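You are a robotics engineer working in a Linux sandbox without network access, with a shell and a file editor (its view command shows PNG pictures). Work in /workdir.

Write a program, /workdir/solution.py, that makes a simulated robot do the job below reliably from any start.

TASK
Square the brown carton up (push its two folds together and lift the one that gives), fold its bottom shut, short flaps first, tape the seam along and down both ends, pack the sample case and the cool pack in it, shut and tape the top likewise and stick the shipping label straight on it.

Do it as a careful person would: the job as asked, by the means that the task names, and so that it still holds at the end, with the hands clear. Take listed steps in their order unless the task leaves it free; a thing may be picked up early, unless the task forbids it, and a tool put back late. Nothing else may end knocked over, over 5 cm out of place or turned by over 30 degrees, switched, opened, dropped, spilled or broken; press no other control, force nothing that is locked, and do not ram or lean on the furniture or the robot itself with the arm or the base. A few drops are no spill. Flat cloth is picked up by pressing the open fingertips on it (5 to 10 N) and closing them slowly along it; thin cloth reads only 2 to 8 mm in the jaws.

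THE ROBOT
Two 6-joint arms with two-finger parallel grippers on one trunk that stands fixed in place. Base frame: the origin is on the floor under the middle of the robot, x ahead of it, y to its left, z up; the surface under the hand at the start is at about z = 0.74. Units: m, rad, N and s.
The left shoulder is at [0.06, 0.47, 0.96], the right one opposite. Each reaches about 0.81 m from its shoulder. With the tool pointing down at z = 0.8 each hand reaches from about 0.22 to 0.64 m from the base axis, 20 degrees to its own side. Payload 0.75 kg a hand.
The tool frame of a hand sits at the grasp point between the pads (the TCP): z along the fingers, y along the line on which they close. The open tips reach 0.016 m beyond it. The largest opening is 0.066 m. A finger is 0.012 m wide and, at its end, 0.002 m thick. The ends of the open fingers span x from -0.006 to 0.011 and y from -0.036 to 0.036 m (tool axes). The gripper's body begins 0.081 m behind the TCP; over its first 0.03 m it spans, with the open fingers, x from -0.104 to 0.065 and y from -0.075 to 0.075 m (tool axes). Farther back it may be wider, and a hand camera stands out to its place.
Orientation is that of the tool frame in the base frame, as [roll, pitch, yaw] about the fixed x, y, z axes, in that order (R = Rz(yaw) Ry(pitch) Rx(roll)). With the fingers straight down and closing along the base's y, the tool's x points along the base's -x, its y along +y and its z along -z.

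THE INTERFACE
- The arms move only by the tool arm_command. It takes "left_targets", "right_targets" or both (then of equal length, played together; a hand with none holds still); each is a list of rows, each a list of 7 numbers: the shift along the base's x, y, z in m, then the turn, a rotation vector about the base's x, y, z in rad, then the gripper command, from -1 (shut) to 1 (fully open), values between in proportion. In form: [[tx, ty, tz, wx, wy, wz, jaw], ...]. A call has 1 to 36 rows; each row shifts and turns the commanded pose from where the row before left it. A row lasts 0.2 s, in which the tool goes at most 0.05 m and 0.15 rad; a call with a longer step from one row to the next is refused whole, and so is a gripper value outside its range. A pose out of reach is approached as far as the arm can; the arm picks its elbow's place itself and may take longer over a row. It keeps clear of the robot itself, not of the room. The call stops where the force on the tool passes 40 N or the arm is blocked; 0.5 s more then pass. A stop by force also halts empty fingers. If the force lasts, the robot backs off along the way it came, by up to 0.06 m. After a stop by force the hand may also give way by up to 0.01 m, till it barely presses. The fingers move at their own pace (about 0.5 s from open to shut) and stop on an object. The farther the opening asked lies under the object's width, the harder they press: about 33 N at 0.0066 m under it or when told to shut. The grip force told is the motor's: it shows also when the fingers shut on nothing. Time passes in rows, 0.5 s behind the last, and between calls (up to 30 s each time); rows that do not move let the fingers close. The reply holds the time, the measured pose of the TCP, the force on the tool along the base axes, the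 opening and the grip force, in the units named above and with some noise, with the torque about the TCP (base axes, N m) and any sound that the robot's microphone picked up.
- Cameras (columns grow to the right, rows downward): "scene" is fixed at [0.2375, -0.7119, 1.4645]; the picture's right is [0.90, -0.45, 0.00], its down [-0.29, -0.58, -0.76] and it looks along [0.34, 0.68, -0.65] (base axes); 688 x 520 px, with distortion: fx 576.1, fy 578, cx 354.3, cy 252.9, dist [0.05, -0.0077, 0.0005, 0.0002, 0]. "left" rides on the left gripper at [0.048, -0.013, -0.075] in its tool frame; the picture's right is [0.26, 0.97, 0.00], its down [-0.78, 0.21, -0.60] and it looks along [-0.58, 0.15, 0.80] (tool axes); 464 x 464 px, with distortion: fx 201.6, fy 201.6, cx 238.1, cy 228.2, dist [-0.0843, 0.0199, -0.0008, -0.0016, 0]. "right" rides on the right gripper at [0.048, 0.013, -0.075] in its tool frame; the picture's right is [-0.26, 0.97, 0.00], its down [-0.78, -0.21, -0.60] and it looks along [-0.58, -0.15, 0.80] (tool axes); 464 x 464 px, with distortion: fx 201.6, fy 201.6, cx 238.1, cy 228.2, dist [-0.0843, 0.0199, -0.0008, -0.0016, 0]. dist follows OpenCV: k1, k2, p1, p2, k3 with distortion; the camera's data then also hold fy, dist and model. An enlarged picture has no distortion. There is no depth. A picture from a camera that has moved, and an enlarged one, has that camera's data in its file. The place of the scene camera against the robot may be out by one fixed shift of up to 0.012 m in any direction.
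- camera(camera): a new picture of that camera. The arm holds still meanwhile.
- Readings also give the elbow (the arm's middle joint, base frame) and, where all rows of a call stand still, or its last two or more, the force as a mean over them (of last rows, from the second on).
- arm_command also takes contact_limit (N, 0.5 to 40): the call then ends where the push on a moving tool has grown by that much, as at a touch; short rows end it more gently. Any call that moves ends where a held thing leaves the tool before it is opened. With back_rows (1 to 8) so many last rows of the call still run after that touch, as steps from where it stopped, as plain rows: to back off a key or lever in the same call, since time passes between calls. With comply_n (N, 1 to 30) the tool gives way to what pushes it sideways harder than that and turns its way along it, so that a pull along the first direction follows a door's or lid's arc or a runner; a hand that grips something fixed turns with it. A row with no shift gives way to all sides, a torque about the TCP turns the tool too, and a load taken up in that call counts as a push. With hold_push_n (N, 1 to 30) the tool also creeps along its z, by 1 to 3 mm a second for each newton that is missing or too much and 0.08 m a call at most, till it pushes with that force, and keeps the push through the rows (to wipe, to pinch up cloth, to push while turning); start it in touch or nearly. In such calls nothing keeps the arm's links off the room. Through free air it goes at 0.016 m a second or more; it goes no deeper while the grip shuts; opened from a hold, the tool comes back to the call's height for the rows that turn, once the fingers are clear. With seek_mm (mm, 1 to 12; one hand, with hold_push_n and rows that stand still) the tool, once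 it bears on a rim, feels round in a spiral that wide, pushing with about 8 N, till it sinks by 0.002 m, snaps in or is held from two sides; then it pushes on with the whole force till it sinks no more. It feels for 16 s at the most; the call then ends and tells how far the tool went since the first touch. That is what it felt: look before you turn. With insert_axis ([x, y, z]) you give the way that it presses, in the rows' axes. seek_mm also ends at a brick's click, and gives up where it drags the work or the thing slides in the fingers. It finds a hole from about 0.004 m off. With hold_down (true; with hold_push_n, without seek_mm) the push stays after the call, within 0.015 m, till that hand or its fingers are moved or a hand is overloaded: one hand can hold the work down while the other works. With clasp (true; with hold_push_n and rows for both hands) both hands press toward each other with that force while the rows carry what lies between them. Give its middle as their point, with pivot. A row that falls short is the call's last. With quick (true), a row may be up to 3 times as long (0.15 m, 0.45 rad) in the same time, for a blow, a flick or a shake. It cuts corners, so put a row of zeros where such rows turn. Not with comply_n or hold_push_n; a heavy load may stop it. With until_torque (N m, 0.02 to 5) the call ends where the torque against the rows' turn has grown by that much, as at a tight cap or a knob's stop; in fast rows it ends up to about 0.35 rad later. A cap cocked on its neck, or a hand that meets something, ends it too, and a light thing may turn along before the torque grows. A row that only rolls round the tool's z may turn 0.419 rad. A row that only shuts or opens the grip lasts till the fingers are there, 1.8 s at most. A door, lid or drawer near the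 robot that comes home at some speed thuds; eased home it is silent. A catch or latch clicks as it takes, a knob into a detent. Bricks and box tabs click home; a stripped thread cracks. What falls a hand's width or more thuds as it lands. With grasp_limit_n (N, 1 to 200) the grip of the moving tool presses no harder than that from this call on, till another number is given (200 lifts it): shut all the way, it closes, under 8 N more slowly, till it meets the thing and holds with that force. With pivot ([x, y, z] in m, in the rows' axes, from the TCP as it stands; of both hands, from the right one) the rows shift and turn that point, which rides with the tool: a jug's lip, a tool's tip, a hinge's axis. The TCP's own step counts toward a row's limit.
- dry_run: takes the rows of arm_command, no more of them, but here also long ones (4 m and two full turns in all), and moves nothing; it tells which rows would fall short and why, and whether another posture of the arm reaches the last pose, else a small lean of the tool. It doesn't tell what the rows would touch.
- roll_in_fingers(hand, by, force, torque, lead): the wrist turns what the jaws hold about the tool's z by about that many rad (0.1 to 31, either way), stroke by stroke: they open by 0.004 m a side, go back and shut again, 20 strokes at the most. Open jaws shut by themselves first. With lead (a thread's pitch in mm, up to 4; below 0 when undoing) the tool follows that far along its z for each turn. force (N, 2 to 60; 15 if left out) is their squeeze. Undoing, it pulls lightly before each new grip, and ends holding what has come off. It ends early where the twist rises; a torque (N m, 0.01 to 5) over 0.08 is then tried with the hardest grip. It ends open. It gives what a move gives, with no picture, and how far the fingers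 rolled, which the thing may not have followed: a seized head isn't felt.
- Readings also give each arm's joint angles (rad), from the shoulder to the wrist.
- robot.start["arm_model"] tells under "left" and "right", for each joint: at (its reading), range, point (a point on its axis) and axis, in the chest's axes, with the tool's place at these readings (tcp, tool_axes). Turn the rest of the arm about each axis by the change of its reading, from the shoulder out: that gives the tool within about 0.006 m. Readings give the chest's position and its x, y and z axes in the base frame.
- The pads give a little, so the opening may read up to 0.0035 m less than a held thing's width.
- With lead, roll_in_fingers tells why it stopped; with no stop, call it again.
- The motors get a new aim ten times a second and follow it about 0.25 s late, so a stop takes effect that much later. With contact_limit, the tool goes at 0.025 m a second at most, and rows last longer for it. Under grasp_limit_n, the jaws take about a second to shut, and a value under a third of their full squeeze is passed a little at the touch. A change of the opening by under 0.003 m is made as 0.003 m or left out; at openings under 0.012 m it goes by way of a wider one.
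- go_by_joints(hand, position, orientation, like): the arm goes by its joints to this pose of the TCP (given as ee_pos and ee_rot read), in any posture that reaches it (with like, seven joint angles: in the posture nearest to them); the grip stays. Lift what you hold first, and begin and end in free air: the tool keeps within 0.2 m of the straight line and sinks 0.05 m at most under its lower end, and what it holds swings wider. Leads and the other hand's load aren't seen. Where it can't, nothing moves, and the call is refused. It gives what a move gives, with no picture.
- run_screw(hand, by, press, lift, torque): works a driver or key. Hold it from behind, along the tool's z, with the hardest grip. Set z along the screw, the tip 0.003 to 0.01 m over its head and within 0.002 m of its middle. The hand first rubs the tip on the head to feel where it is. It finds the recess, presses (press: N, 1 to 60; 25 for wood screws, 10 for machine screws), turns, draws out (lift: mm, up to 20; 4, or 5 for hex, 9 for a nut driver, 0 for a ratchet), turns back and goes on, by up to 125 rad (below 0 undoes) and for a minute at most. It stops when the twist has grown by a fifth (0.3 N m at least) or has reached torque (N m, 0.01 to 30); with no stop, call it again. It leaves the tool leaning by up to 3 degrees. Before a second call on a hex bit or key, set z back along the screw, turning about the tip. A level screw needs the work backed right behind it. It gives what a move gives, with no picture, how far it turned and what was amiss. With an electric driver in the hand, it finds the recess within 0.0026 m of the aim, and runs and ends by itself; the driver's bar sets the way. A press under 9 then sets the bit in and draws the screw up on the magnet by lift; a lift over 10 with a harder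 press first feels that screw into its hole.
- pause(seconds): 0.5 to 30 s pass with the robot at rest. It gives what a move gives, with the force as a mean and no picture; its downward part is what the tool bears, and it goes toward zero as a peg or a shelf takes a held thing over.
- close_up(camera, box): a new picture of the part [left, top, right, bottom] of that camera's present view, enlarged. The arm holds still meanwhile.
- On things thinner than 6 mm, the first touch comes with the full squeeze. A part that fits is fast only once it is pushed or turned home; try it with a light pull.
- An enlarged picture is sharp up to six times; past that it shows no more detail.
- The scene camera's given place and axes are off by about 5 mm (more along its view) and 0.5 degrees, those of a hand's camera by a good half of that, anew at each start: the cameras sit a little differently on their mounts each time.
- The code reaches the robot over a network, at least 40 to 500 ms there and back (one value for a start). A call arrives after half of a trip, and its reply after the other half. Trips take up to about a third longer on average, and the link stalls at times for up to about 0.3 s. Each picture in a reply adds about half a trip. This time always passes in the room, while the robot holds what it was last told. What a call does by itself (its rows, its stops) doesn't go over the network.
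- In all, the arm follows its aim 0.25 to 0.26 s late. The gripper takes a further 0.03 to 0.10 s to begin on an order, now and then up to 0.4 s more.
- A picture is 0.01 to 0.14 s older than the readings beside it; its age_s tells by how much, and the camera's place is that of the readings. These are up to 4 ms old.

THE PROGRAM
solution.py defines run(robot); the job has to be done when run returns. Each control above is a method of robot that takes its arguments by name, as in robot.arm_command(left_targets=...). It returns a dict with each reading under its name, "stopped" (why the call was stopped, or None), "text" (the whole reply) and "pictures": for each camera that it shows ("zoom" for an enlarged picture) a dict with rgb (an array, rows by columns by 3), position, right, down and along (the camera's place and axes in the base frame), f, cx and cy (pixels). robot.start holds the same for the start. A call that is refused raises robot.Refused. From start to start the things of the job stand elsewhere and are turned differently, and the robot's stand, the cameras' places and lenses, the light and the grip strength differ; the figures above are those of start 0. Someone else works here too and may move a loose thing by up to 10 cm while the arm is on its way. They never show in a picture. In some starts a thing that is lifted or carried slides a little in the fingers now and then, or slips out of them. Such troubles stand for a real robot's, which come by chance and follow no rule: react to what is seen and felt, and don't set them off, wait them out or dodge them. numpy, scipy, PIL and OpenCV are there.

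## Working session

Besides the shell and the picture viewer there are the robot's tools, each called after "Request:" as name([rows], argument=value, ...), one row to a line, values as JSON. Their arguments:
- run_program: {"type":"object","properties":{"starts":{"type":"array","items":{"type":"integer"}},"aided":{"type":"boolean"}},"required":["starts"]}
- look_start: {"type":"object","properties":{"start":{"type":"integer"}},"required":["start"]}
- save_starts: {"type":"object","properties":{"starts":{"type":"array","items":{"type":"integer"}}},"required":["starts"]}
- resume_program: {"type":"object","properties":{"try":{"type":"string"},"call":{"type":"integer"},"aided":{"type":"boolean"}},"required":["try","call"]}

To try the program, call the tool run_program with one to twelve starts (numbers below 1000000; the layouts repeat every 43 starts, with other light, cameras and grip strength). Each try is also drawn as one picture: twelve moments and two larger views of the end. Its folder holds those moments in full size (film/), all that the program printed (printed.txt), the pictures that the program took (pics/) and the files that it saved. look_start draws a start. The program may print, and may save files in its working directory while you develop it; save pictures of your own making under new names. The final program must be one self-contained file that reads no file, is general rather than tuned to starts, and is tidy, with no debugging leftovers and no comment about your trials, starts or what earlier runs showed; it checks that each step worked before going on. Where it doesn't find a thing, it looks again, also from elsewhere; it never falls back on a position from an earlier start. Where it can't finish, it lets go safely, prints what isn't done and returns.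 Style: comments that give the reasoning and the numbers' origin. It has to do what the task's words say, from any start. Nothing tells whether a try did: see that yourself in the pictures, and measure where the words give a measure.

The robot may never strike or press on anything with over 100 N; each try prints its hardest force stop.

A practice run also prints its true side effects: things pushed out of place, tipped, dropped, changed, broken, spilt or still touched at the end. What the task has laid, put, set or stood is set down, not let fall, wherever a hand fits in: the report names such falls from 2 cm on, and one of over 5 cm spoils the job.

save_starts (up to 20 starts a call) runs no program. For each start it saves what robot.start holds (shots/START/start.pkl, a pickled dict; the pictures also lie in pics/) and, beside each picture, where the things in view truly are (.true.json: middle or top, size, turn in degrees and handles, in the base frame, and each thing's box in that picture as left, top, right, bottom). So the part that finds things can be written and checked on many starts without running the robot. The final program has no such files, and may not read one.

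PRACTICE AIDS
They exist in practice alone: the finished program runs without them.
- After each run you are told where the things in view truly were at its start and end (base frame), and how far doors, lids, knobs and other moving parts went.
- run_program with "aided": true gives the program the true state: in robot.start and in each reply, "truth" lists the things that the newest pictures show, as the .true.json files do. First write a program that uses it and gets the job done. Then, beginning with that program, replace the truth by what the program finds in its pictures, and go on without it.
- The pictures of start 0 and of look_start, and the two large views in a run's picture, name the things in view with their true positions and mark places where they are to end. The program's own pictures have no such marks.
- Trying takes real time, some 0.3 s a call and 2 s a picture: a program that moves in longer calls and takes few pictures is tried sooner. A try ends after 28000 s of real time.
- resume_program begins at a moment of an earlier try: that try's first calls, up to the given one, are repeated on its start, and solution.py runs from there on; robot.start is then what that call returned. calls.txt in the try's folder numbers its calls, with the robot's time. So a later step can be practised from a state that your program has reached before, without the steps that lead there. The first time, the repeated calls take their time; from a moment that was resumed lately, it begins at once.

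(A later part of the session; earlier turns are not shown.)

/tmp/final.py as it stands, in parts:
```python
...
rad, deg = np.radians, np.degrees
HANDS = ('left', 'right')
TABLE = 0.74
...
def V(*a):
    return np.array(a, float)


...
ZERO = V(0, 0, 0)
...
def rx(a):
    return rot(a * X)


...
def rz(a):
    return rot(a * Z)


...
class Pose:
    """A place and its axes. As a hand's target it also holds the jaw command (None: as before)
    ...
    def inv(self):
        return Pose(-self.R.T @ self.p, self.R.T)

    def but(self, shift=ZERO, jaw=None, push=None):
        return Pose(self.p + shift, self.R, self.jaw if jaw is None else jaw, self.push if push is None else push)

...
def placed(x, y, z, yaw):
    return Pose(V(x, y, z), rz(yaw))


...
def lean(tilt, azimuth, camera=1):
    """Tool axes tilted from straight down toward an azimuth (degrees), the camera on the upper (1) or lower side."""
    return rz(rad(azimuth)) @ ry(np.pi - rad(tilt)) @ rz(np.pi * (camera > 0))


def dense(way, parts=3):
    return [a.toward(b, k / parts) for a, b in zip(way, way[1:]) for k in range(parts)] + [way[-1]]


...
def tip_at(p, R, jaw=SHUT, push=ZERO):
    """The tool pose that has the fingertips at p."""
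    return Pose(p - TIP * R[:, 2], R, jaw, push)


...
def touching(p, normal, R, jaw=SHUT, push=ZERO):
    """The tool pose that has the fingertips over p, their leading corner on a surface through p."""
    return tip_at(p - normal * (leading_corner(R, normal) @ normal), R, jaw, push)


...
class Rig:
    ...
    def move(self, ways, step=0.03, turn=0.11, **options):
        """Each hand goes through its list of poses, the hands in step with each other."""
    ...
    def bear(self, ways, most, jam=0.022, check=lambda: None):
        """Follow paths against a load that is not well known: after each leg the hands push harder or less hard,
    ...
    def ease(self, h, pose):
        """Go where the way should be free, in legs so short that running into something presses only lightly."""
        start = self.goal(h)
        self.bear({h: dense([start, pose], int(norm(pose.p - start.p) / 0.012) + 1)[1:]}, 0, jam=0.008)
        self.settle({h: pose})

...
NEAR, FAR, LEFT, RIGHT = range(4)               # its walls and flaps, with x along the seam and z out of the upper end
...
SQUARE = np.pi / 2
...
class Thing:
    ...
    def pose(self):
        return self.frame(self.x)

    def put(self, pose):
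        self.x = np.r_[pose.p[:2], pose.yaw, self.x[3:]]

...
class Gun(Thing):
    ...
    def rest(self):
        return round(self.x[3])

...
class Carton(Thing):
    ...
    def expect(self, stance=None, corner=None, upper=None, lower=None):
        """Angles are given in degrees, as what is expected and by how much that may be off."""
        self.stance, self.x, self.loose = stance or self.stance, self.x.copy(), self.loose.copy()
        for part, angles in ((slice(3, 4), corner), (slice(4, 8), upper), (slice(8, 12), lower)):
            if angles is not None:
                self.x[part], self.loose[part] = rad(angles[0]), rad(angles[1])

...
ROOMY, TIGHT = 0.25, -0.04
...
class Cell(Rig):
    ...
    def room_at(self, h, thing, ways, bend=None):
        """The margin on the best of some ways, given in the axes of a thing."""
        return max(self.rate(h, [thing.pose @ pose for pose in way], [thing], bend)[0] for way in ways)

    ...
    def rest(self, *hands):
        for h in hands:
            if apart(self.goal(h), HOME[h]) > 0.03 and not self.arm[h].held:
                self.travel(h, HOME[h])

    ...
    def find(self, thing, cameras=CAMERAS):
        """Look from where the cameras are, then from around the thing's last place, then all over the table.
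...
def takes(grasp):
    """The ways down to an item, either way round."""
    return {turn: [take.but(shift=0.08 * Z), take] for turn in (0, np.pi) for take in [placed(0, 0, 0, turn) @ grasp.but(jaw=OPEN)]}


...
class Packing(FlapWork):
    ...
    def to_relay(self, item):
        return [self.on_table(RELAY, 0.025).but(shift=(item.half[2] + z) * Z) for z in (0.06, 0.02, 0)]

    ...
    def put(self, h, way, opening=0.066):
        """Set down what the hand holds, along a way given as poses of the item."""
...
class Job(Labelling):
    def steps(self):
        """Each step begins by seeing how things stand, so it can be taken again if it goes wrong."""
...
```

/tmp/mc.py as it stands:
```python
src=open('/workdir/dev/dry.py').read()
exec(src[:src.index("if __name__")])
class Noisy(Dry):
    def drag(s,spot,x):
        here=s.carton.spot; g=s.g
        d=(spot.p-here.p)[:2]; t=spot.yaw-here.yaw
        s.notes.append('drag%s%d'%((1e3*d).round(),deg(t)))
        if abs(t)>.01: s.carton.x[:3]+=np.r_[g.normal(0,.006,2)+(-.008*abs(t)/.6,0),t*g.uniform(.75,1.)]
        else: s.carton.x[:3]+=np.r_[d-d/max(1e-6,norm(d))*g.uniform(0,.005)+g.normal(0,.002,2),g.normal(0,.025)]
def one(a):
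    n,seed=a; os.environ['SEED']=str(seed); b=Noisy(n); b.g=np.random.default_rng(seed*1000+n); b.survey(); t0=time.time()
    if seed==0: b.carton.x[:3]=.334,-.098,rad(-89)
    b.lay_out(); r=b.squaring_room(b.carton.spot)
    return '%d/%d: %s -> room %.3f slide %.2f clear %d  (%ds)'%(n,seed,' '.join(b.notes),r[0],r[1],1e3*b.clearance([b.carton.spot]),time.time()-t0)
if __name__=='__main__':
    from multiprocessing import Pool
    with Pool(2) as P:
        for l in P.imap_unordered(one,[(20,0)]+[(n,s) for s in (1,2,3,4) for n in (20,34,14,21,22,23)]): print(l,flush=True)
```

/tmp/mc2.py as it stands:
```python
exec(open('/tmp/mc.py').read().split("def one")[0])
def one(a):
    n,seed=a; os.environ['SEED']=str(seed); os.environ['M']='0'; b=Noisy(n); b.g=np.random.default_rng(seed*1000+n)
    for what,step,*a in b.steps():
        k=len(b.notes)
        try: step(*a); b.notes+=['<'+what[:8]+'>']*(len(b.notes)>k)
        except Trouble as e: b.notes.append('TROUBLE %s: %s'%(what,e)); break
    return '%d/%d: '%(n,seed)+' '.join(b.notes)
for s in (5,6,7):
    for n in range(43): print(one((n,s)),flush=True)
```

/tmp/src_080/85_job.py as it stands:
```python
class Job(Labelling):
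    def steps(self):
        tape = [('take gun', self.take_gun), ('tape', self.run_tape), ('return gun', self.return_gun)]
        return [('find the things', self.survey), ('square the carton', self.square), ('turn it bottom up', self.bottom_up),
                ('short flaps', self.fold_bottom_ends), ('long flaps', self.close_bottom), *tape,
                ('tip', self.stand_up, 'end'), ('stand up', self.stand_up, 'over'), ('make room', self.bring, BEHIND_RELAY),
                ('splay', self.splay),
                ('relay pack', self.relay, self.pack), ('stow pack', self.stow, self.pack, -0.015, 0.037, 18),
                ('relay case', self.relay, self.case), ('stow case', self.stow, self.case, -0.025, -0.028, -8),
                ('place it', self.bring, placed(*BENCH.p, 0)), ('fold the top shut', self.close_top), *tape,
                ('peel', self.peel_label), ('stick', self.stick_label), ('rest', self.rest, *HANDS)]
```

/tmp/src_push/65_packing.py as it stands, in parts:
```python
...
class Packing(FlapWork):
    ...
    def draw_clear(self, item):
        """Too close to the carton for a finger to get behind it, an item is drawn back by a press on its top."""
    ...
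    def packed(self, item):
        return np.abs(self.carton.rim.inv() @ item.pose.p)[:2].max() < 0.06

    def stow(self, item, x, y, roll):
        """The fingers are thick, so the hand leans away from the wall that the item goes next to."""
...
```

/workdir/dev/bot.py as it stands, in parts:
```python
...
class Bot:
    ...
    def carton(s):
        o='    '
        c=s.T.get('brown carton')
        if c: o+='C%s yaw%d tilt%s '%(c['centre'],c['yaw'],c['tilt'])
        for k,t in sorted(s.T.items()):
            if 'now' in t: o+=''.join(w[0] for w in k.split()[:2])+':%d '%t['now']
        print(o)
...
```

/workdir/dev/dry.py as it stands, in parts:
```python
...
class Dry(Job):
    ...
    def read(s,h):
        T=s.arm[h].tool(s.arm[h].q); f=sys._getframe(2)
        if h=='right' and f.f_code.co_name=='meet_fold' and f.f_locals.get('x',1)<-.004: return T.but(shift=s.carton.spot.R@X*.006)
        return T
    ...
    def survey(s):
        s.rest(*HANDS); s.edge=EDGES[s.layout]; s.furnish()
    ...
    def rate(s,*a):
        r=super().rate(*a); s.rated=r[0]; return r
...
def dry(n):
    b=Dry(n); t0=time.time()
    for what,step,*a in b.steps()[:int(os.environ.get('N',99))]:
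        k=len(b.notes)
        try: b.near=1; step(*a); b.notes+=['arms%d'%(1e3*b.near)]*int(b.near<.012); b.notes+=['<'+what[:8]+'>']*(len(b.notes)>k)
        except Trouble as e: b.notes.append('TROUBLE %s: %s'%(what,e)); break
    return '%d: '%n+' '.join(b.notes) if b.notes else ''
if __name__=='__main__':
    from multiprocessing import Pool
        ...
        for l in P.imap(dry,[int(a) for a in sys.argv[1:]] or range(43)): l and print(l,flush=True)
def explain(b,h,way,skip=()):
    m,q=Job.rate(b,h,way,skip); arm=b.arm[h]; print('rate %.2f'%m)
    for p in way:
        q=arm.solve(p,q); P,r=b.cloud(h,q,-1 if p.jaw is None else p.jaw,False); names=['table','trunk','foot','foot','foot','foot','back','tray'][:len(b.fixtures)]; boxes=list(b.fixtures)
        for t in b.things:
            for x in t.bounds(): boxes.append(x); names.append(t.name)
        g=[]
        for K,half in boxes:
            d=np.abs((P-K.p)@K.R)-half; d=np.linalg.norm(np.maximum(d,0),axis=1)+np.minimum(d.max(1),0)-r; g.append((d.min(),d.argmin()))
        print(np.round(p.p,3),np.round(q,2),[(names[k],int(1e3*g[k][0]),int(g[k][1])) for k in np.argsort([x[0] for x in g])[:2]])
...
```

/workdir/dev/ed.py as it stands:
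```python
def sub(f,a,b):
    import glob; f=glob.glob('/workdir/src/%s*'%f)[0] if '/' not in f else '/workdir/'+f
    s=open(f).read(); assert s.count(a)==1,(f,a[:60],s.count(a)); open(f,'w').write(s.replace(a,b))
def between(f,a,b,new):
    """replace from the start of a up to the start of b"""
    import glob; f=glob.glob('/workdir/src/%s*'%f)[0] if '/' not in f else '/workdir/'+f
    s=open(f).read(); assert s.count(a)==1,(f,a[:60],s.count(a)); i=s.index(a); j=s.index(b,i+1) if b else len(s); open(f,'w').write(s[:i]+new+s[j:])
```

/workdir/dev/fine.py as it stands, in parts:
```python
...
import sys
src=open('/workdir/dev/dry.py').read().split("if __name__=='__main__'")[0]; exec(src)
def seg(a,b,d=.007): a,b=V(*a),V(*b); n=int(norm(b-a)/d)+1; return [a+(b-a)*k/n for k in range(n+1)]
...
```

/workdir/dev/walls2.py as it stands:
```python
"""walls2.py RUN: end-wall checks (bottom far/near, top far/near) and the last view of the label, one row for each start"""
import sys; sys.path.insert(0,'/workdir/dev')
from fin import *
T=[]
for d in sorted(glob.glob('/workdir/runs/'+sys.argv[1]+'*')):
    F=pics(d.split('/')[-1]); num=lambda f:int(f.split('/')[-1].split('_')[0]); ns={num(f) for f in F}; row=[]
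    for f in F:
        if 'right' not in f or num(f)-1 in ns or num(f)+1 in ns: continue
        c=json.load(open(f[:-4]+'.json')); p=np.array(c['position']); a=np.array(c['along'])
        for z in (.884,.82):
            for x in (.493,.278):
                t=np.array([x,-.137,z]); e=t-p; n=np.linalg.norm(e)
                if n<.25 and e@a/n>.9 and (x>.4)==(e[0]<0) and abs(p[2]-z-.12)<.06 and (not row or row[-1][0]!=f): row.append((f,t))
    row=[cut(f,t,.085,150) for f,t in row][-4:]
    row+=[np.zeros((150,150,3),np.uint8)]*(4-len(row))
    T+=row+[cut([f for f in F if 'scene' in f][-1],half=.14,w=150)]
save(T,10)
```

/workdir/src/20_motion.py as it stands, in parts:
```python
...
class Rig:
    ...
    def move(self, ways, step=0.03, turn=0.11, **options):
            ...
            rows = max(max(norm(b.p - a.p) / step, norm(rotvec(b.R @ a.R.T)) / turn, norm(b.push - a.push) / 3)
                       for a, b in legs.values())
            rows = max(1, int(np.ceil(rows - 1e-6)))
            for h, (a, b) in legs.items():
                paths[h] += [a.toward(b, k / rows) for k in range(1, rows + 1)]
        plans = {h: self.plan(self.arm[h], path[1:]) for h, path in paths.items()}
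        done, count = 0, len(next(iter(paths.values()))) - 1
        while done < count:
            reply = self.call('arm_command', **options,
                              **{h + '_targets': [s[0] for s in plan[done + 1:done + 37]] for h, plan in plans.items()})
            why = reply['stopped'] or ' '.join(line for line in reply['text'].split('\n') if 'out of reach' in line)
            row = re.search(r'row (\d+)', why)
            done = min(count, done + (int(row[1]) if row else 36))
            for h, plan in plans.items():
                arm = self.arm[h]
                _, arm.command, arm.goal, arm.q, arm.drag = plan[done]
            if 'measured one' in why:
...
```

```bash
cd /workdir && grep -c . /tmp/mc2.txt; grep TROUBLE /tmp/mc2.txt | cut -c1-300; pkill -f mc2.py; cat src/65_packing.py; python3 dev/walls2.py 130
```

```text
116
# ---------------------------------------------------------------- packing

# The left hand cannot reach into the carton and the right one not the tray, so things change hands on the table here.
RELAY = placed(0.275, -0.11, TABLE, -SQUARE)
BEHIND_RELAY = placed(0.47, -0.135, TABLE, 0)
FLOOR = HEIGHT - 0.0065         # below the rim
ITEM_SLIP = (0.006, 0.0005, 0.006, 0.01, 0.15, 0.01)


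def takes(grasp):
    """The ways down to an item, either way round."""
    return {turn: [take.but(shift=0.08 * Z), take] for turn in (0, np.pi) for take in [placed(0, 0, 0, turn) @ grasp.but(jaw=OPEN)]}


def squared(grasp):
    """Once it is lifted, an item lies flat against the fingers."""
    return Pose(grasp.p * V(1, 0, 1), rx(-np.arctan(grasp.R[2, 1] / grasp.R[1, 1])) @ grasp.R, SHUT)


class Packing(FlapWork):

    def open_top(self):
        self.bring(BEHIND_RELAY, 0.02, 6)
        self.splay()

    def to_relay(self, item):
        return [self.on_table(RELAY, 0.025).but(shift=(item.half[2] + z) * Z) for z in (0.06, 0.02, 0)]

    def pick(self, h, item, grasps, way):
        """Take an item by one of the grasps that can then take it along the way."""
        options = {(k, turn): (take, [pose @ squared(grasp) for pose in way])
                   for k, grasp in enumerate(grasps) for turn, take in takes(grasp).items()}
        k, turn = self.fetch(h, item, options)
        take = takes(grasps[k])[turn][1]
        self.settle({h: item.pose @ take.but(shift=0.04 * Z)})
        self.confirm(item, (h, 'scene'))
        take = item.pose @ take
        self.ease(h, take)
        self.grip(h, SHUT, 20)
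        self.check_grip(h, item)
        self.hold(h, item, squared(grasps[k]))
        self.move({h: take.but(shift=0.035 * Z, jaw=SHUT)}, step=0.015)

    def put(self, h, way, opening=0.066):
        """Set down what the hand holds, along a way given as poses of the item."""
        item, grasp = self.arm[h].held
        self.travel(h, way[0] @ grasp, self.rate(h, [pose @ grasp for pose in way], [self.carton])[1])
        self.measure_held(h, ITEM_SLIP)
        grasp = self.arm[h].held[1]
        self.settle({h: [pose @ grasp for pose in way[:-1]]}, step=0.015)
        self.bear({h: [pose @ grasp for pose in dense(way[-2:])[1:]]}, 2, jam=0.012)
        self.check_grip(h, item)
        self.release(h, opening)
        item.put(way[-1])
        item.x[3] = way[-1].p[2] - item.half[2]
        self.move({h: [pose @ grasp.but(jaw=jaw_for(opening)) for pose in way[-2::-1]]}, step=0.02)

    def put_items_down(self):
        for h, arm in self.arm.items():
            if arm.held and isinstance(arm.held[0], Item):
                self.put(h, self.to_relay(arm.held[0]))

    def relay(self, item):
        """The left hand leans along the item to reach far. If it lies close to the carton, the right one leans across it."""
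        top = item.half[2] * Z
        grasps = dict(left=[Pose(top - 0.008 * Z, lean(tilt, 0, side)) for side in (-1, 1) for tilt in (25, 35, 45)],
                      right=[tip_at(top - 0.017 * Z, rx(rad(roll)) @ lean(tilt, 0, -1)) for tilt in (0, 25) for roll in (0, 15, -15)])
        for h in HANDS:
            if self.room_at(h, item, [way for grasp in grasps[h] for way in takes(grasp).values()]) > TIGHT:
                self.pick(h, item, grasps[h], self.to_relay(item))
                self.put(h, self.to_relay(item))
                return self.rest(h)
        if norm(item.pose.p - self.to_relay(item)[-1].p) < 0.13:
            self.draw_clear(item)

    def draw_clear(self, item):
        """Too close to the carton for a finger to get behind it, an item is drawn back by a press on its top."""
        def spots():
            return [item.pose.but(shift=(self.to_relay(item)[-1].p - item.pose.p) * share) for share in (ZERO, X, X + Y)]

        presses = [touching(item.half[2] * Z, Z, lean(tilt, azimuth, -1)) for tilt in (25, 45) for azimuth in range(0, 360, 45)]
        press = presses[self.approach(item, lambda: item.pose, ('right', 'scene'), right={
            k: [press.but(shift=0.06 * Z)] + [item.pose.inv() @ spot @ press for spot in spots()]
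            for k, press in enumerate(presses)})['right']]
        self.ease('right', item.pose @ press.but(shift=0.004 * Z))
        self.bear(dict(right=[spot @ press.but(push=-8 * Z) for spot in dense(spots())]), 4, jam=0.04)
        item.put(spots()[-1])
        self.move(dict(right=[item.pose @ press, item.pose @ press.but(shift=0.06 * Z)]))
        self.rest('right')
        self.find(item)

    def packed(self, item):
        return np.abs(self.carton.rim.inv() @ item.pose.p)[:2].max() < 0.06

    def stow(self, item, x, y, roll):
        """The fingers are thick, so the hand leans away from the wall that the item goes next to."""
        carton, grasp = self.carton, Pose((item.half[2] - 0.002) * Z, lean(0, 0, -1))
        self.put_items_down()
        self.rest(*HANDS)
        self.find(item)
        if not self.packed(item):
            self.bring(self.on_table(BEHIND_RELAY, 0.22), 0.015, 8)
            if self.room_at('right', item, takes(grasp).values()) < 0.12 and norm(item.pose.p - self.to_relay(item)[-1].p) > 0.02:
                self.relay(item)
            self.find(carton)
            low = item.half[2] + item.half[1] * abs(np.sin(rad(roll))) - FLOOR
            way = [carton.rim @ Pose(V(x, y, low + z), rx(rad(roll)))
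                   for y, z, roll in ((-0.02, 0.18, max(12, roll)), (y, 0.045, roll), (y, 0, roll))]
            self.pick('right', item, [grasp], way)
            self.put('right', way, 0.06)
            item.x[3] = carton.rim.p[2] - FLOOR
            if not self.look(item, ('right',)) or not self.packed(item):
                raise Trouble('the %s is not seen in the carton' % item.name)
        self.things.remove(item)
```

View /workdir/runs/130_start3390/film.png

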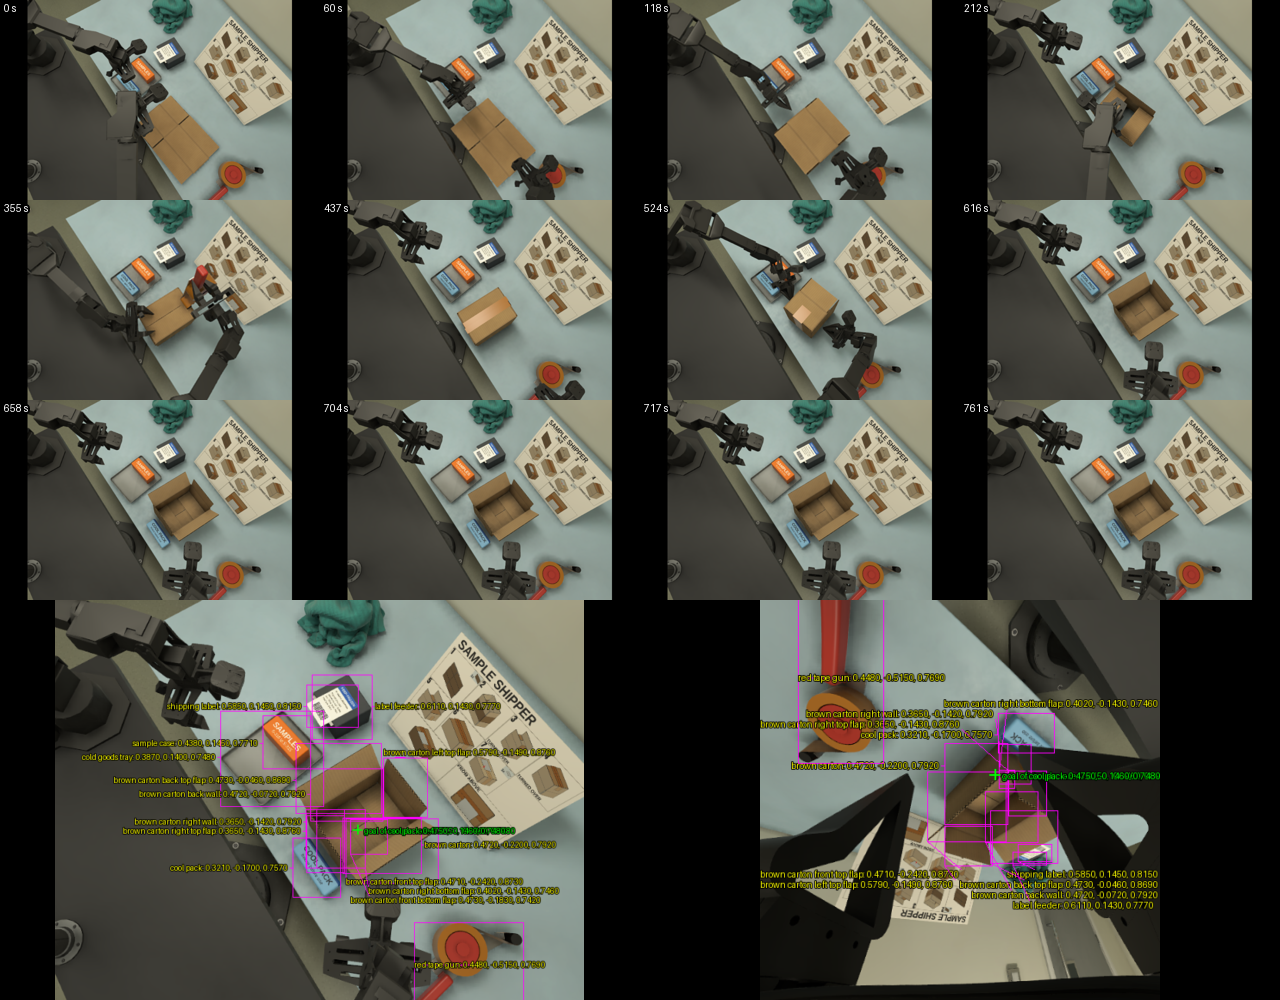

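View /workdir/pics/s.png

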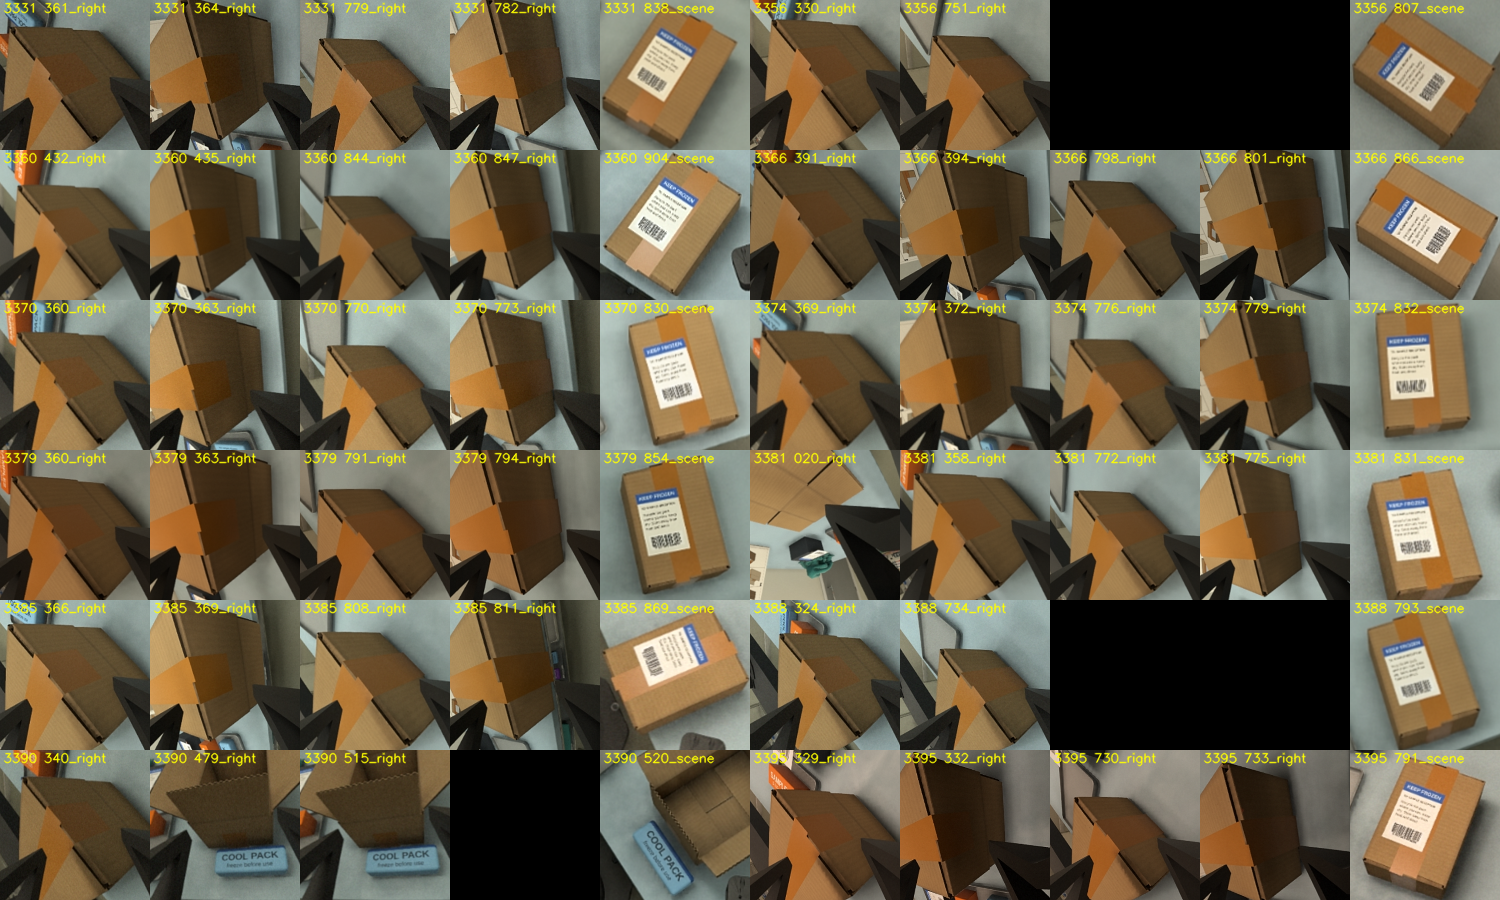

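```bash
cd /workdir && cat > /tmp/r36.py <<'E'
src=open('/workdir/dev/dry.py').read()
exec(src[:src.index("if __name__")]); exec(src[src.index("def explain"):])
import types
b=Dry(36); b.lay_out=lambda:None
b.survey(); b.carton.expect('upright', upper=(0, 3), lower=(90, 0.5)); b.carton.put(placed(.475,-.146,TABLE,rad(-2)))
print(b.carton.x, b.carton.upper, b.edge, NEAR, LEFT, RIGHT)
pickle.dump(1,open('/tmp/x','wb'))
import inspect
c=b.carton
c.x[4+LEFT]=rad(-44); c.x[4+RIGHT]=rad(-36); print(c.upper)
item=b.pack; item.put(placed(.321,-.17,TABLE,-SQUARE)); item.x[3]=TABLE
top=item.half[2]*Z
grasps = dict(left=[Pose(top - 0.008 * Z, lean(tilt, 0, side)) for side in (-1, 1) for tilt in (25, 35, 45)],
   right=[tip_at(top - 0.017 * Z, rx(rad(roll)) @ lean(tilt, 0, -1)) for tilt in (0, 25) for roll in (0, 15, -15)])
for h in HANDS: print(h,[round(b.room_at(h,item,takes(g).values()),2) for g in grasps[h]])
spots=[item.pose.but(shift=(b.to_relay(item)[-1].p - item.pose.p) * share) for share in (ZERO, X, X + Y)]
print([s.p for s in spots])
for tilt in (15,25,45):
  for side in (-1,1):
    print(tilt,side,[round(b.rate('right',[item.pose@p.but(shift=.06*Z)]+[s@p for s in spots],[item])[0],2) for az in range(0,360,45) for p in [touching(top,Z,lean(tilt,az,side))]],
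       [round(b.rate('right',[item.pose@p.but(shift=.06*Z)]+[s@p for s in spots[:2]],[item])[0],2) for az in range(0,360,45) for p in [touching(top,Z,lean(tilt,az,side))]])
E
OMP_NUM_THREADS=1 python3 /tmp/r36.py; tail -75 runs/130_start3390/calls.txt | tr '\n' ';' | sed 's/arm_command/A/g;s/camera/c/g'; grep -n "def lean" -A8 src/*.py; grep -n "def touching" -A6 src/*.py; sed -n 1,200p src/85_job.py | grep -n "def do" -A32
```

```text
[ 0.47 -0.15 -0.03  0.03  0.    0.    0.    0.    1.57  1.57  1.57  1.57] [0. 0. 0. 0.] 0.2600000000000001 0 2 3
[  0.   0. -44. -36.]
left [np.float64(-0.6), np.float64(-0.6), np.float64(-0.6), np.float64(-0.6), np.float64(-0.6), np.float64(-0.6)]
right [np.float64(-0.61), np.float64(-0.63), np.float64(-0.61), np.float64(-0.42), np.float64(-0.52), np.float64(-0.37)]
[array([ 0.32, -0.17,  0.76]), array([ 0.29, -0.17,  0.76]), array([ 0.29, -0.11,  0.76])]
15 -1 [np.float64(-0.5), np.float64(-0.4), np.float64(-0.27), np.float64(-0.37), np.float64(-0.47), np.float64(-0.64), np.float64(-0.72), np.float64(-0.64)] [np.float64(-0.5), np.float64(-0.4), np.float64(-0.27), np.float64(-0.32), np.float64(-0.43), np.float64(-0.47), np.float64(-0.72), np.float64(-0.64)]
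15 1 [np.float64(-0.51), np.float64(-0.54), np.float64(-0.43), np.float64(-0.43), np.float64(-0.52), np.float64(-0.6), np.float64(-0.71), np.float64(-0.6)] [np.float64(-0.51), np.float64(-0.54), np.float64(-0.43), np.float64(-0.43), np.float64(-0.52), np.float64(-0.49), np.float64(-0.71), np.float64(-0.6)]
25 -1 [np.float64(-0.52), np.float64(-0.33), np.float64(-0.21), np.float64(-0.26), np.float64(-0.47), np.float64(-0.58), np.float64(-0.73), np.float64(-0.72)] [np.float64(-0.52), np.float64(-0.33), np.float64(-0.21), np.float64(-0.26), np.float64(-0.36), np.float64(-0.55), np.float64(-0.73), np.float64(-0.72)]
25 1 [np.float64(-0.51), np.float64(-0.43), np.float64(-0.37), np.float64(-0.37), np.float64(-0.5), np.float64(-0.58), np.float64(-0.73), np.float64(-0.59)] [np.float64(-0.51), np.float64(-0.43), np.float64(-0.37), np.float64(-0.37), np.float64(-0.45), np.float64(-0.58), np.float64(-0.73), np.float64(-0.59)]
45 -1 [np.float64(-0.51), np.float64(-0.21), np.float64(-0.2), np.float64(-0.18), np.float64(-0.49), np.float64(-0.66), np.float64(-0.73), np.float64(-0.72)] [np.float64(-0.51), np.float64(-0.21), np.float64(-0.2), np.float64(-0.18), np.float64(-0.21), np.float64(-0.52), np.float64(-0.73), np.float64(-0.66)]
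45 1 [np.float64(-0.51), np.float64(-0.38), np.float64(-0.55), np.float64(-0.38), np.float64(-0.51), np.float64(-0.69), np.float64(-0.74), np.float64(-0.72)] [np.float64(-0.51), np.float64(-0.38), np.float64(-0.55), np.float64(-0.38), np.float64(-0.34), np.float64(-0.55), np.float64(-0.74), np.float64(-0.72)]
422 639.5 s A;423 640.3 s A;424 641.1 s A;425 641.9 s A;426 643.3 s A;427 644.5 s A;428 647.5 s A;429 647.6 s c;430 647.8 s c;431 648.0 s c;432 651.0 s A;433 651.1 s c;434 651.2 s c;435 652.4 s A;436 652.5 s c;437 652.7 s c;438 654.6 s A;439 657.5 s A;440 657.6 s c;441 657.7 s c;442 657.9 s c;443 660.8 s A;444 660.9 s c;445 663.8 s A;446 669.5 s A;447 669.6 s c;448 675.1 s A;449 676.7 s c;450 676.9 s c;451 677.1 s c;452 677.5 s c;453 677.7 s c;454 677.9 s c;455 684.9 s A;456 685.0 s c;457 691.9 s A;458 697.0 s A;459 697.1 s c;460 702.1 s A;461 703.5 s c;462 703.7 s c;463 703.9 s c;464 704.2 s c;465 704.4 s c;466 704.6 s c;467 706.5 s A;468 706.5 s c;469 708.4 s A;470 711.5 s A;471 711.6 s c;472 714.7 s A;473 716.1 s c;474 716.3 s c;475 716.5 s c;476 716.8 s c;477 717.0 s c;478 717.1 s c;479 720.0 s A;480 720.1 s c;481 723.0 s A;482 728.5 s A;483 728.6 s c;484 734.1 s A;485 735.6 s c;486 735.8 s c;487 735.9 s c;488 736.3 s c;489 736.5 s c;490 736.6 s c;491 743.6 s A;492 743.7 s c;493 750.7 s A;494 755.9 s A;495 756.0 s c;496 761.1 s A;src/10_math.py:109:def lean(tilt, azimuth, camera=1):
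src/10_math.py-110-    """Tool axes tilted from straight down toward an azimuth (degrees), the camera on the upper (1) or lower side."""
src/10_math.py-111-    return rz(rad(azimuth)) @ ry(np.pi - rad(tilt)) @ rz(np.pi * (camera > 0))
src/10_math.py-112-
src/10_math.py-113-
src/10_math.py-114-def dense(way, parts=3):
src/10_math.py-115-    return [a.toward(b, k / parts) for a, b in zip(way, way[1:]) for k in range(parts)] + [way[-1]]
src/10_math.py-116-
src/10_math.py-117-
src/20_motion.py:28:def touching(p, normal, R, jaw=SHUT, push=ZERO):
src/20_motion.py-29-    """The tool pose that has the fingertips over p, their leading corner on a surface through p."""
src/20_motion.py-30-    return tip_at(p - normal * (leading_corner(R, normal) @ normal), R, jaw, push)
src/20_motion.py-31-
src/20_motion.py-32-
src/20_motion.py-33-def flipped(q):
src/20_motion.py-34-    """The other posture of the wrist that gives the same pose."""
```

```bash
cd /workdir && cat > /tmp/r36b.py <<'E'
s=open('/tmp/r36.py').read(); exec(s[:s.index('for tilt in (15,25,45)')])
from multiprocessing import Pool
def f(a):
    ox,oy,tilt,az,roll=a
    p=touching(top+V(ox,oy,0),Z,lean(tilt,az,-1)@rz(rad(roll)))
    return round(b.rate('right',[item.pose@p.but(shift=.06*Z)]+[s@p for s in spots[:2]],[item])[0],2),a
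with Pool(2) as P: R=P.map(f,list(product((0,.025,.05),(0,-.015),(25,45,60),range(-45,226,15) ,(0,-30,30,-60,60,-90,90,180))),50)
for ox in (0,.025,.05):
  for oy in (0,-.015):
    print(ox,oy,[(float(m),)+a[2:] for m,a in sorted([r for r in R if r[1][:2]==(ox,oy)],reverse=True)[:6]])
print(item.pose.R)
E
OMP_NUM_THREADS=1 timeout 80 python3 /tmp/r36b.py; grep -n "def splay" -A22 src/60_flaps.py; grep -n "def attempt\|def work\|Could not" -B12 -A14 src/85_job.py | sed -n 1,70p
```

```text
[ 0.47 -0.15 -0.03  0.03  0.    0.    0.    0.    1.57  1.57  1.57  1.57] [0. 0. 0. 0.] 0.2600000000000001 0 2 3
[  0.   0. -44. -36.]
left [np.float64(-0.6), np.float64(-0.6), np.float64(-0.6), np.float64(-0.6), np.float64(-0.6), np.float64(-0.6)]
right [np.float64(-0.61), np.float64(-0.63), np.float64(-0.61), np.float64(-0.42), np.float64(-0.52), np.float64(-0.37)]
[array([ 0.32, -0.17,  0.76]), array([ 0.29, -0.17,  0.76]), array([ 0.29, -0.11,  0.76])]
0 0 [(-0.08, 60, 165, 30), (-0.11, 60, 180, 0), (-0.11, 60, 165, 90), (-0.12, 60, 165, 0), (-0.12, 60, 150, 0), (-0.13, 60, 165, -30)]
0 -0.015 [(-0.05, 60, 180, 30), (-0.09, 60, 180, -60), (-0.1, 60, 180, 0), (-0.1, 45, 165, 60), (-0.12, 60, 180, 60), (-0.12, 60, 165, 0)]
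0.025 0 [(0.11, 60, 180, 90), (0.11, 60, 180, 30), (0.1, 60, 180, 60), (0.1, 60, 180, -60), (0.09, 60, 195, -60), (0.08, 60, 195, 0)]
0.025 -0.015 [(0.12, 60, 180, 30), (0.09, 60, 195, -60), (0.09, 60, 180, -60), (0.08, 60, 195, 0), (0.07, 60, 195, 90), (0.07, 60, 195, -30)]
0.05 0 [(0.25, 60, 195, 0), (0.22, 60, 210, -30), (0.22, 60, 195, 30), (0.22, 60, 195, -30), (0.22, 60, 180, 30), (0.21, 60, 210, 0)]
0.05 -0.015 [(0.22, 60, 210, 0), (0.22, 60, 210, -30), (0.22, 60, 195, 30), (0.21, 60, 210, -60), (0.21, 60, 195, 60), (0.2, 60, 195, -30)]
[[ 0.  1.  0.]
 [-1.  0.  0.]
 [ 0.  0.  1.]]
50:    def splay(self):
51-        """Bend the long flaps outward: the gripper is wider than the room between them."""
52-        carton = self.carton
53-        if carton.upper[LEFT:].max() < -15:
54-            return
55-
56-        def inside(h, R, angle, radius, force=0, gap=0):
57-            return on_flap(LONG_FLAP[h], -angle, radius, R, force, gap, -0.045 * X, face=-1)
58-
59-        def way(h, R):
60-            start = -carton.upper[LONG_FLAP[h]]
61-            return [inside(h, R, start, 0.06, 0, 0.022).but(shift=0.06 * Z)] + [
62-                inside(h, R, *s) for s in ((start, 0.06, 0, 0.022), (start / 2 + 10, 0.06, 1, 0.008), (30, 0.058, 2), (50, 0.055, 2),
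63-                                           (68, 0.055, 3), (50, 0.06), (35, 0.07, 0, 0.005), (25, 0.14))]
64-
65-        leans = dict(left=[(36, -65), (42, -65), (36, -50), (26, -65), (32, -90)], right=[(30, 90), (36, 75)])
66-        chosen = self.approach(carton, lambda: carton.rim, **{h: {c: way(h, lean(*c)) for c in leans[h]} for h in HANDS})
67-        ways = self.on_rim(**{h: way(h, lean(*chosen[h])) for h in HANDS})
68-        self.settle({h: ways[h][:2] for h in HANDS}, step=0.012)
69-        self.move({h: ways[h][2:6] for h in HANDS}, step=0.008)
70-        self.pause(6)
71-        self.move({h: ways[h][6:] for h in HANDS}, step=0.015)
72-        carton.expect(upper=((*carton.upper[:LEFT], -32, -32), (3, 3, 15, 15)))
21-                ('tape the top', self.tape_seam),
22-                ('put the tape gun back', self.return_gun),
23-                ("see that the top's tape goes down both ends", self.check_tape),
24-                ('stick the label on', self.label_carton),
25-                ('take the hands away', partial(self.rest, *HANDS))]
26-
27-    def recover(self):
28-        with suppress(Trouble):
29-            self.let_go()
30-            if self.carton.seen:
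31-                self.take_stock()
32-
33:    def attempt(self, what, step):
34-        for _ in range(5):
35-            try:
36-                step()
37-                return True
38-            except Trouble as trouble:
39:                print('Could not %s: %s.' % (what, trouble))
40-                self.recover()
41-        return False
42-
43-    def give_up(self):
44-        for step in (self.put_items_down, self.put_label_back, self.return_gun, self.let_go):
45-            with suppress(Trouble):
46-                step()
47-
48-
```

```bash
cd /workdir && cat > /tmp/e.py <<'E'
exec(open('/workdir/dev/ed.py').read())
between('65','    def draw_clear(self, item):','    def packed(self, item):','''    def draw_clear(self, item):
        """Too close to the carton for a finger to get behind it, an item is drawn back by a press on its top: on its
        middle or, where the carton's flap is in the way of that, 2 cm inside an end with the hand lying low."""
        def spots():
            return [item.pose.but(shift=(self.to_relay(item)[-1].p - item.pose.p) * share) for share in shares]

        def ways():
            return {k: [press.but(shift=0.06 * Z)] + [item.pose.inv() @ spot @ press for spot in spots()] for k, press in enumerate(presses)}

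        top, end = item.half[2] * Z, (item.half[0] - 0.02) * X
        middle = [touching(top, Z, lean(tilt, azimuth, -1)) for tilt in (25, 45) for azimuth in range(0, 360, 45)]
        ends = [touching(top + side * end, Z, lean(60, 90 + 90 * side + swing, -1)) for side in (1, -1) for swing in (0, 15, -15, 30, -30)]
        for h, presses, shares in (('right', middle, (ZERO, X, X + Y)), ('right', ends, (ZERO, X)), ('left', ends, (ZERO, X))):
            if self.room_at(h, item, ways().values()) > TIGHT / 2:
                break
        press = presses[self.approach(item, lambda: item.pose, (h, 'scene'), **{h: ways()})[h]]
        self.ease(h, item.pose @ press.but(shift=0.004 * Z))
        self.bear({h: [spot @ press.but(push=-8 * Z) for spot in dense(spots())]}, 4, jam=0.04)
        item.put(spots()[-1])
        self.move({h: [item.pose @ press, item.pose @ press.but(shift=0.06 * Z)]})
        self.rest(h)
        self.find(item)

''')
E
python3 /tmp/e.py; grep -n "def draw_clear" -A28 src/65_packing.py | tail -9; cat > /tmp/r36c.py <<'E'
s=open('/tmp/r36.py').read(); exec(s[:s.index('top=item.half')])
import copy
from multiprocessing import Pool
def f(a):
    name,x,y=a; d=copy.deepcopy(b); it=getattr(d,name); d.notes=[]
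    if name=='case': d.things.remove(d.pack)
    it.put(placed(x,y,TABLE,-SQUARE)); it.x[3]=TABLE
    log=[]; ap=d.approach
    def approach(thing,origin,*k,**o):
        c=ap(thing,origin,*k,**o); log.append((thing.name[:4],{h[0]:(c[h],len(o[h])) for h in c})); return c
    d.approach=approach
    st=[s for s in d.steps() if it.name in s[0]][0]
    try:
        (st[1].func.__name__,); Dry.stow(d,it,*st[1].args[1:]); r='ok'
    except Trouble as e: r=str(e)
    return a,r,log,d.notes
with Pool(2) as P:
    for r in P.imap(f,[(n,x,y) for n in ('pack','case') for x in (.321,.335) for y in (-.19,-.17,-.14,-.11,-.07,-.03)]): print(*r)
E
M=0 OMP_NUM_THREADS=1 timeout 80 python3 /tmp/r36c.py
```

```text
96-        self.rest(h)
97-        self.find(item)
98-
99-    def packed(self, item):
100-        return np.abs(self.carton.rim.inv() @ item.pose.p)[:2].max() < 0.06
101-
102-    def stow(self, item, x, y, roll):
103-        """The fingers are thick, so the hand leans away from the wall that the item goes next to."""
104-        carton, grasp = self.carton, Pose((item.half[2] - 0.002) * Z, lean(0, 0, -1))
[ 0.47 -0.15 -0.03  0.03  0.    0.    0.    0.    1.57  1.57  1.57  1.57] [0. 0. 0. 0.] 0.2600000000000001 0 2 3
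[  0.   0. -44. -36.]
('pack', 0.321, -0.19) the right hand has no room to bring the cool pack [('cool', {'r': (1, 10)})] []
('pack', 0.321, -0.17) the right hand has no room to bring the cool pack [('cool', {'r': (1, 10)})] []
('pack', 0.321, -0.14) the right hand has no room to bring the cool pack [('cool', {'r': (0, 10)})] []
('pack', 0.321, -0.11) the right hand has no room to bring the cool pack [('cool', {'l': (7, 10)})] []
('pack', 0.321, -0.07) the right hand has no room to bring the cool pack [('cool', {'l': (7, 10)})] []
('pack', 0.321, -0.03) the right hand has no room to bring the cool pack [('cool', {'l': ((4, 0), 2)})] ['(8)']
('pack', 0.335, -0.19) the right hand has no room to bring the cool pack [('cool', {'r': (1, 10)})] []
('pack', 0.335, -0.17) the right hand has no room to bring the cool pack [('cool', {'r': (1, 10)})] []
('pack', 0.335, -0.14) the right hand has no room to bring the cool pack [('cool', {'r': (0, 10)})] []
('pack', 0.335, -0.11) the right hand has no room to bring the cool pack [('cool', {'l': (7, 10)})] []
('pack', 0.335, -0.07) the right hand has no room to bring the cool pack [('cool', {'l': (7, 10)})] []
('pack', 0.335, -0.03) the right hand has no room to bring the cool pack [('cool', {'l': ((4, 0), 2)})] ['(8)']
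('case', 0.321, -0.19) the right hand has no room to bring the sample case [('samp', {'r': (1, 10)})] []
('case', 0.321, -0.17) the right hand has no room to bring the sample case [('samp', {'r': (1, 10)})] []
('case', 0.321, -0.14) the right hand has no room to bring the sample case [('samp', {'r': (0, 10)})] []
('case', 0.321, -0.11) the right hand has no room to bring the sample case [('samp', {'l': (7, 10)})] []
('case', 0.321, -0.07) the right hand has no room to bring the sample case [('samp', {'l': ((2, 0), 2)})] ['-2', '(9)']
('case', 0.321, -0.03) the right hand has no room to bring the sample case [('samp', {'l': ((4, 0), 1)})] []
('case', 0.335, -0.19) the right hand has no room to bring the sample case [('samp', {'r': (1, 10)})] []
('case', 0.335, -0.17) the right hand has no room to bring the sample case [('samp', {'r': (1, 10)})] []
('case', 0.335, -0.14) the right hand has no room to bring the sample case [('samp', {'r': (0, 10)})] []
('case', 0.335, -0.11) the right hand has no room to bring the sample case [('samp', {'l': (7, 10)})] []
('case', 0.335, -0.07) the right hand has no room to bring the sample case [('samp', {'l': ((5, 0), 2)})] ['-3', '(9)']
('case', 0.335, -0.03) the right hand has no room to bring the sample case [('samp', {'l': ((4, 0), 1)})] []
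```

```bash
cd /workdir && sed -i 's/^c=b.carton$/c=b.carton; c.x[3]=SQUARE/' /tmp/r36.py && OMP_NUM_THREADS=1 python3 /tmp/r36.py | cut -c1-250 | sed 's/np.float64//g' | head -9;  M=0 OMP_NUM_THREADS=1 timeout 80 python3 /tmp/r36c.py
```

```text
[ 0.47 -0.15 -0.03  0.03  0.    0.    0.    0.    1.57  1.57  1.57  1.57] [0. 0. 0. 0.] 0.2600000000000001 0 2 3
[  0.   0. -44. -36.]
left [(-0.6), (-0.29), (-0.29), (-0.6), (-0.29), (-0.29)]
right [(-0.31), (-0.04), (-0.04), (-0.3), (-0.05), (-0.09)]
[array([ 0.32, -0.17,  0.76]), array([ 0.29, -0.17,  0.76]), array([ 0.29, -0.11,  0.76])]
15 -1 [(-0.3), (-0.15), (-0.15), (-0.15), (-0.32), (-0.39), (-0.46), (-0.41)] [(-0.3), (-0.15), (-0.15), (-0.15), (-0.32
15 1 [(-0.3), (-0.03), (0.02), (-0.06), (-0.32), (-0.39), (-0.71), (-0.59)] [(-0.3), (-0.03), (0.02), (-0.06), (-0.32), 
25 -1 [(-0.3), (-0.03), (-0.03), (-0.03), (-0.33), (-0.5), (-0.59), (-0.51)] [(-0.3), (-0.03), (-0.03), (-0.03), (-0.33)
25 1 [(-0.3), (-0.07), (-0.07), (-0.07), (-0.33), (-0.5), (-0.78), (-0.66)] [(-0.3), (-0.07), (-0.07), (-0.07), (-0.33),
[ 0.47 -0.15 -0.03  0.03  0.    0.    0.    0.    1.57  1.57  1.57  1.57] [0. 0. 0. 0.] 0.2600000000000001 0 2 3
[  0.   0. -44. -36.]
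('pack', 0.321, -0.19) ok [('cool', {'r': (1, 10)}), ('cool', {'r': ((0, 3.141592653589793), 2)})] []
('pack', 0.321, -0.17) ok [('cool', {'r': ((2, 3.141592653589793), 3)}), ('cool', {'r': ((0, 3.141592653589793), 2)})] ['-3']
('pack', 0.321, -0.14) ok [('cool', {'r': ((2, 3.141592653589793), 3)}), ('cool', {'r': ((0, 3.141592653589793), 2)})] ['-2']
('pack', 0.321, -0.11) ok [('cool', {'r': ((2, 3.141592653589793), 3)}), ('cool', {'r': ((0, 3.141592653589793), 2)})] ['-1']
('pack', 0.321, -0.07) ok [('cool', {'r': ((2, 3.141592653589793), 3)}), ('cool', {'r': ((0, 3.141592653589793), 2)})] ['0']
('pack', 0.321, -0.03) ok [('cool', {'l': ((1, 0), 3)}), ('cool', {'r': ((0, 3.141592653589793), 2)})] ['-1', '(8)']
('pack', 0.335, -0.19) ok [('cool', {'r': (0, 10)}), ('cool', {'r': ((0, 3.141592653589793), 2)})] []
('pack', 0.335, -0.17) ok [('cool', {'r': (0, 10)}), ('cool', {'r': ((0, 3.141592653589793), 2)})] []
('pack', 0.335, -0.14) ok [('cool', {'r': (0, 10)}), ('cool', {'r': ((0, 3.141592653589793), 2)})] ['0']
('pack', 0.335, -0.11) ok [('cool', {'l': (5, 10)}), ('cool', {'r': ((0, 3.141592653589793), 2)})] []
('pack', 0.335, -0.07) ok [('cool', {'l': (7, 10)}), ('cool', {'r': ((0, 3.141592653589793), 2)})] []
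('pack', 0.335, -0.03) ok [('cool', {'l': ((2, 0), 1)}), ('cool', {'r': ((0, 3.141592653589793), 2)})] ['0', '(8)']
('case', 0.321, -0.19) ok [('samp', {'r': (2, 16)}), ('samp', {'r': ((0, 3.141592653589793), 2)})] []
('case', 0.321, -0.17) ok [('samp', {'r': ((2, 3.141592653589793), 3)}), ('samp', {'r': ((0, 3.141592653589793), 2)})] ['-3']
('case', 0.321, -0.14) ok [('samp', {'r': ((2, 3.141592653589793), 3)}), ('samp', {'r': ((0, 3.141592653589793), 2)})] ['-2']
('case', 0.321, -0.11) ok [('samp', {'r': ((2, 3.141592653589793), 3)}), ('samp', {'r': ((0, 3.141592653589793), 2)})] ['-1']
('case', 0.321, -0.07) ok [('samp', {'r': ((2, 3.141592653589793), 3)}), ('samp', {'r': ((0, 3.141592653589793), 2)})] ['0']
('case', 0.321, -0.03) ok [('samp', {'l': ((1, 0), 4)}), ('samp', {'r': ((0, 3.141592653589793), 2)})] ['-1']
('case', 0.335, -0.19) ok [('samp', {'r': (2, 16)}), ('samp', {'r': ((0, 3.141592653589793), 2)})] []
('case', 0.335, -0.17) ok [('samp', {'r': (2, 16)}), ('samp', {'r': ((0, 3.141592653589793), 2)})] []
('case', 0.335, -0.14) ok [('samp', {'r': (2, 16)}), ('samp', {'r': ((0, 3.141592653589793), 2)})] []
('case', 0.335, -0.11) ok [('samp', {'r': (2, 16)}), ('samp', {'r': ((0, 3.141592653589793), 2)})] []
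('case', 0.335, -0.07) ok [('samp', {'r': (2, 16)}), ('samp', {'r': ((0, 3.141592653589793), 2)})] []
('case', 0.335, -0.03) ok [('samp', {'l': ((2, 0), 1)}), ('samp', {'r': ((0, 3.141592653589793), 2)})] ['0', '(9)']
```

```bash
cd /workdir && cat src/*.py > /tmp/final.py && python3 dev/unused.py; cp /tmp/final.py solution.py; cp solution.py dev/final_v7.py; python3 -c "import ast;ast.parse(open('solution.py').read())"; diff dev/final_v6.py solution.py | grep -c .
```

```text
unused run 2512
local unused share_needed x 788
145 2524
35
```

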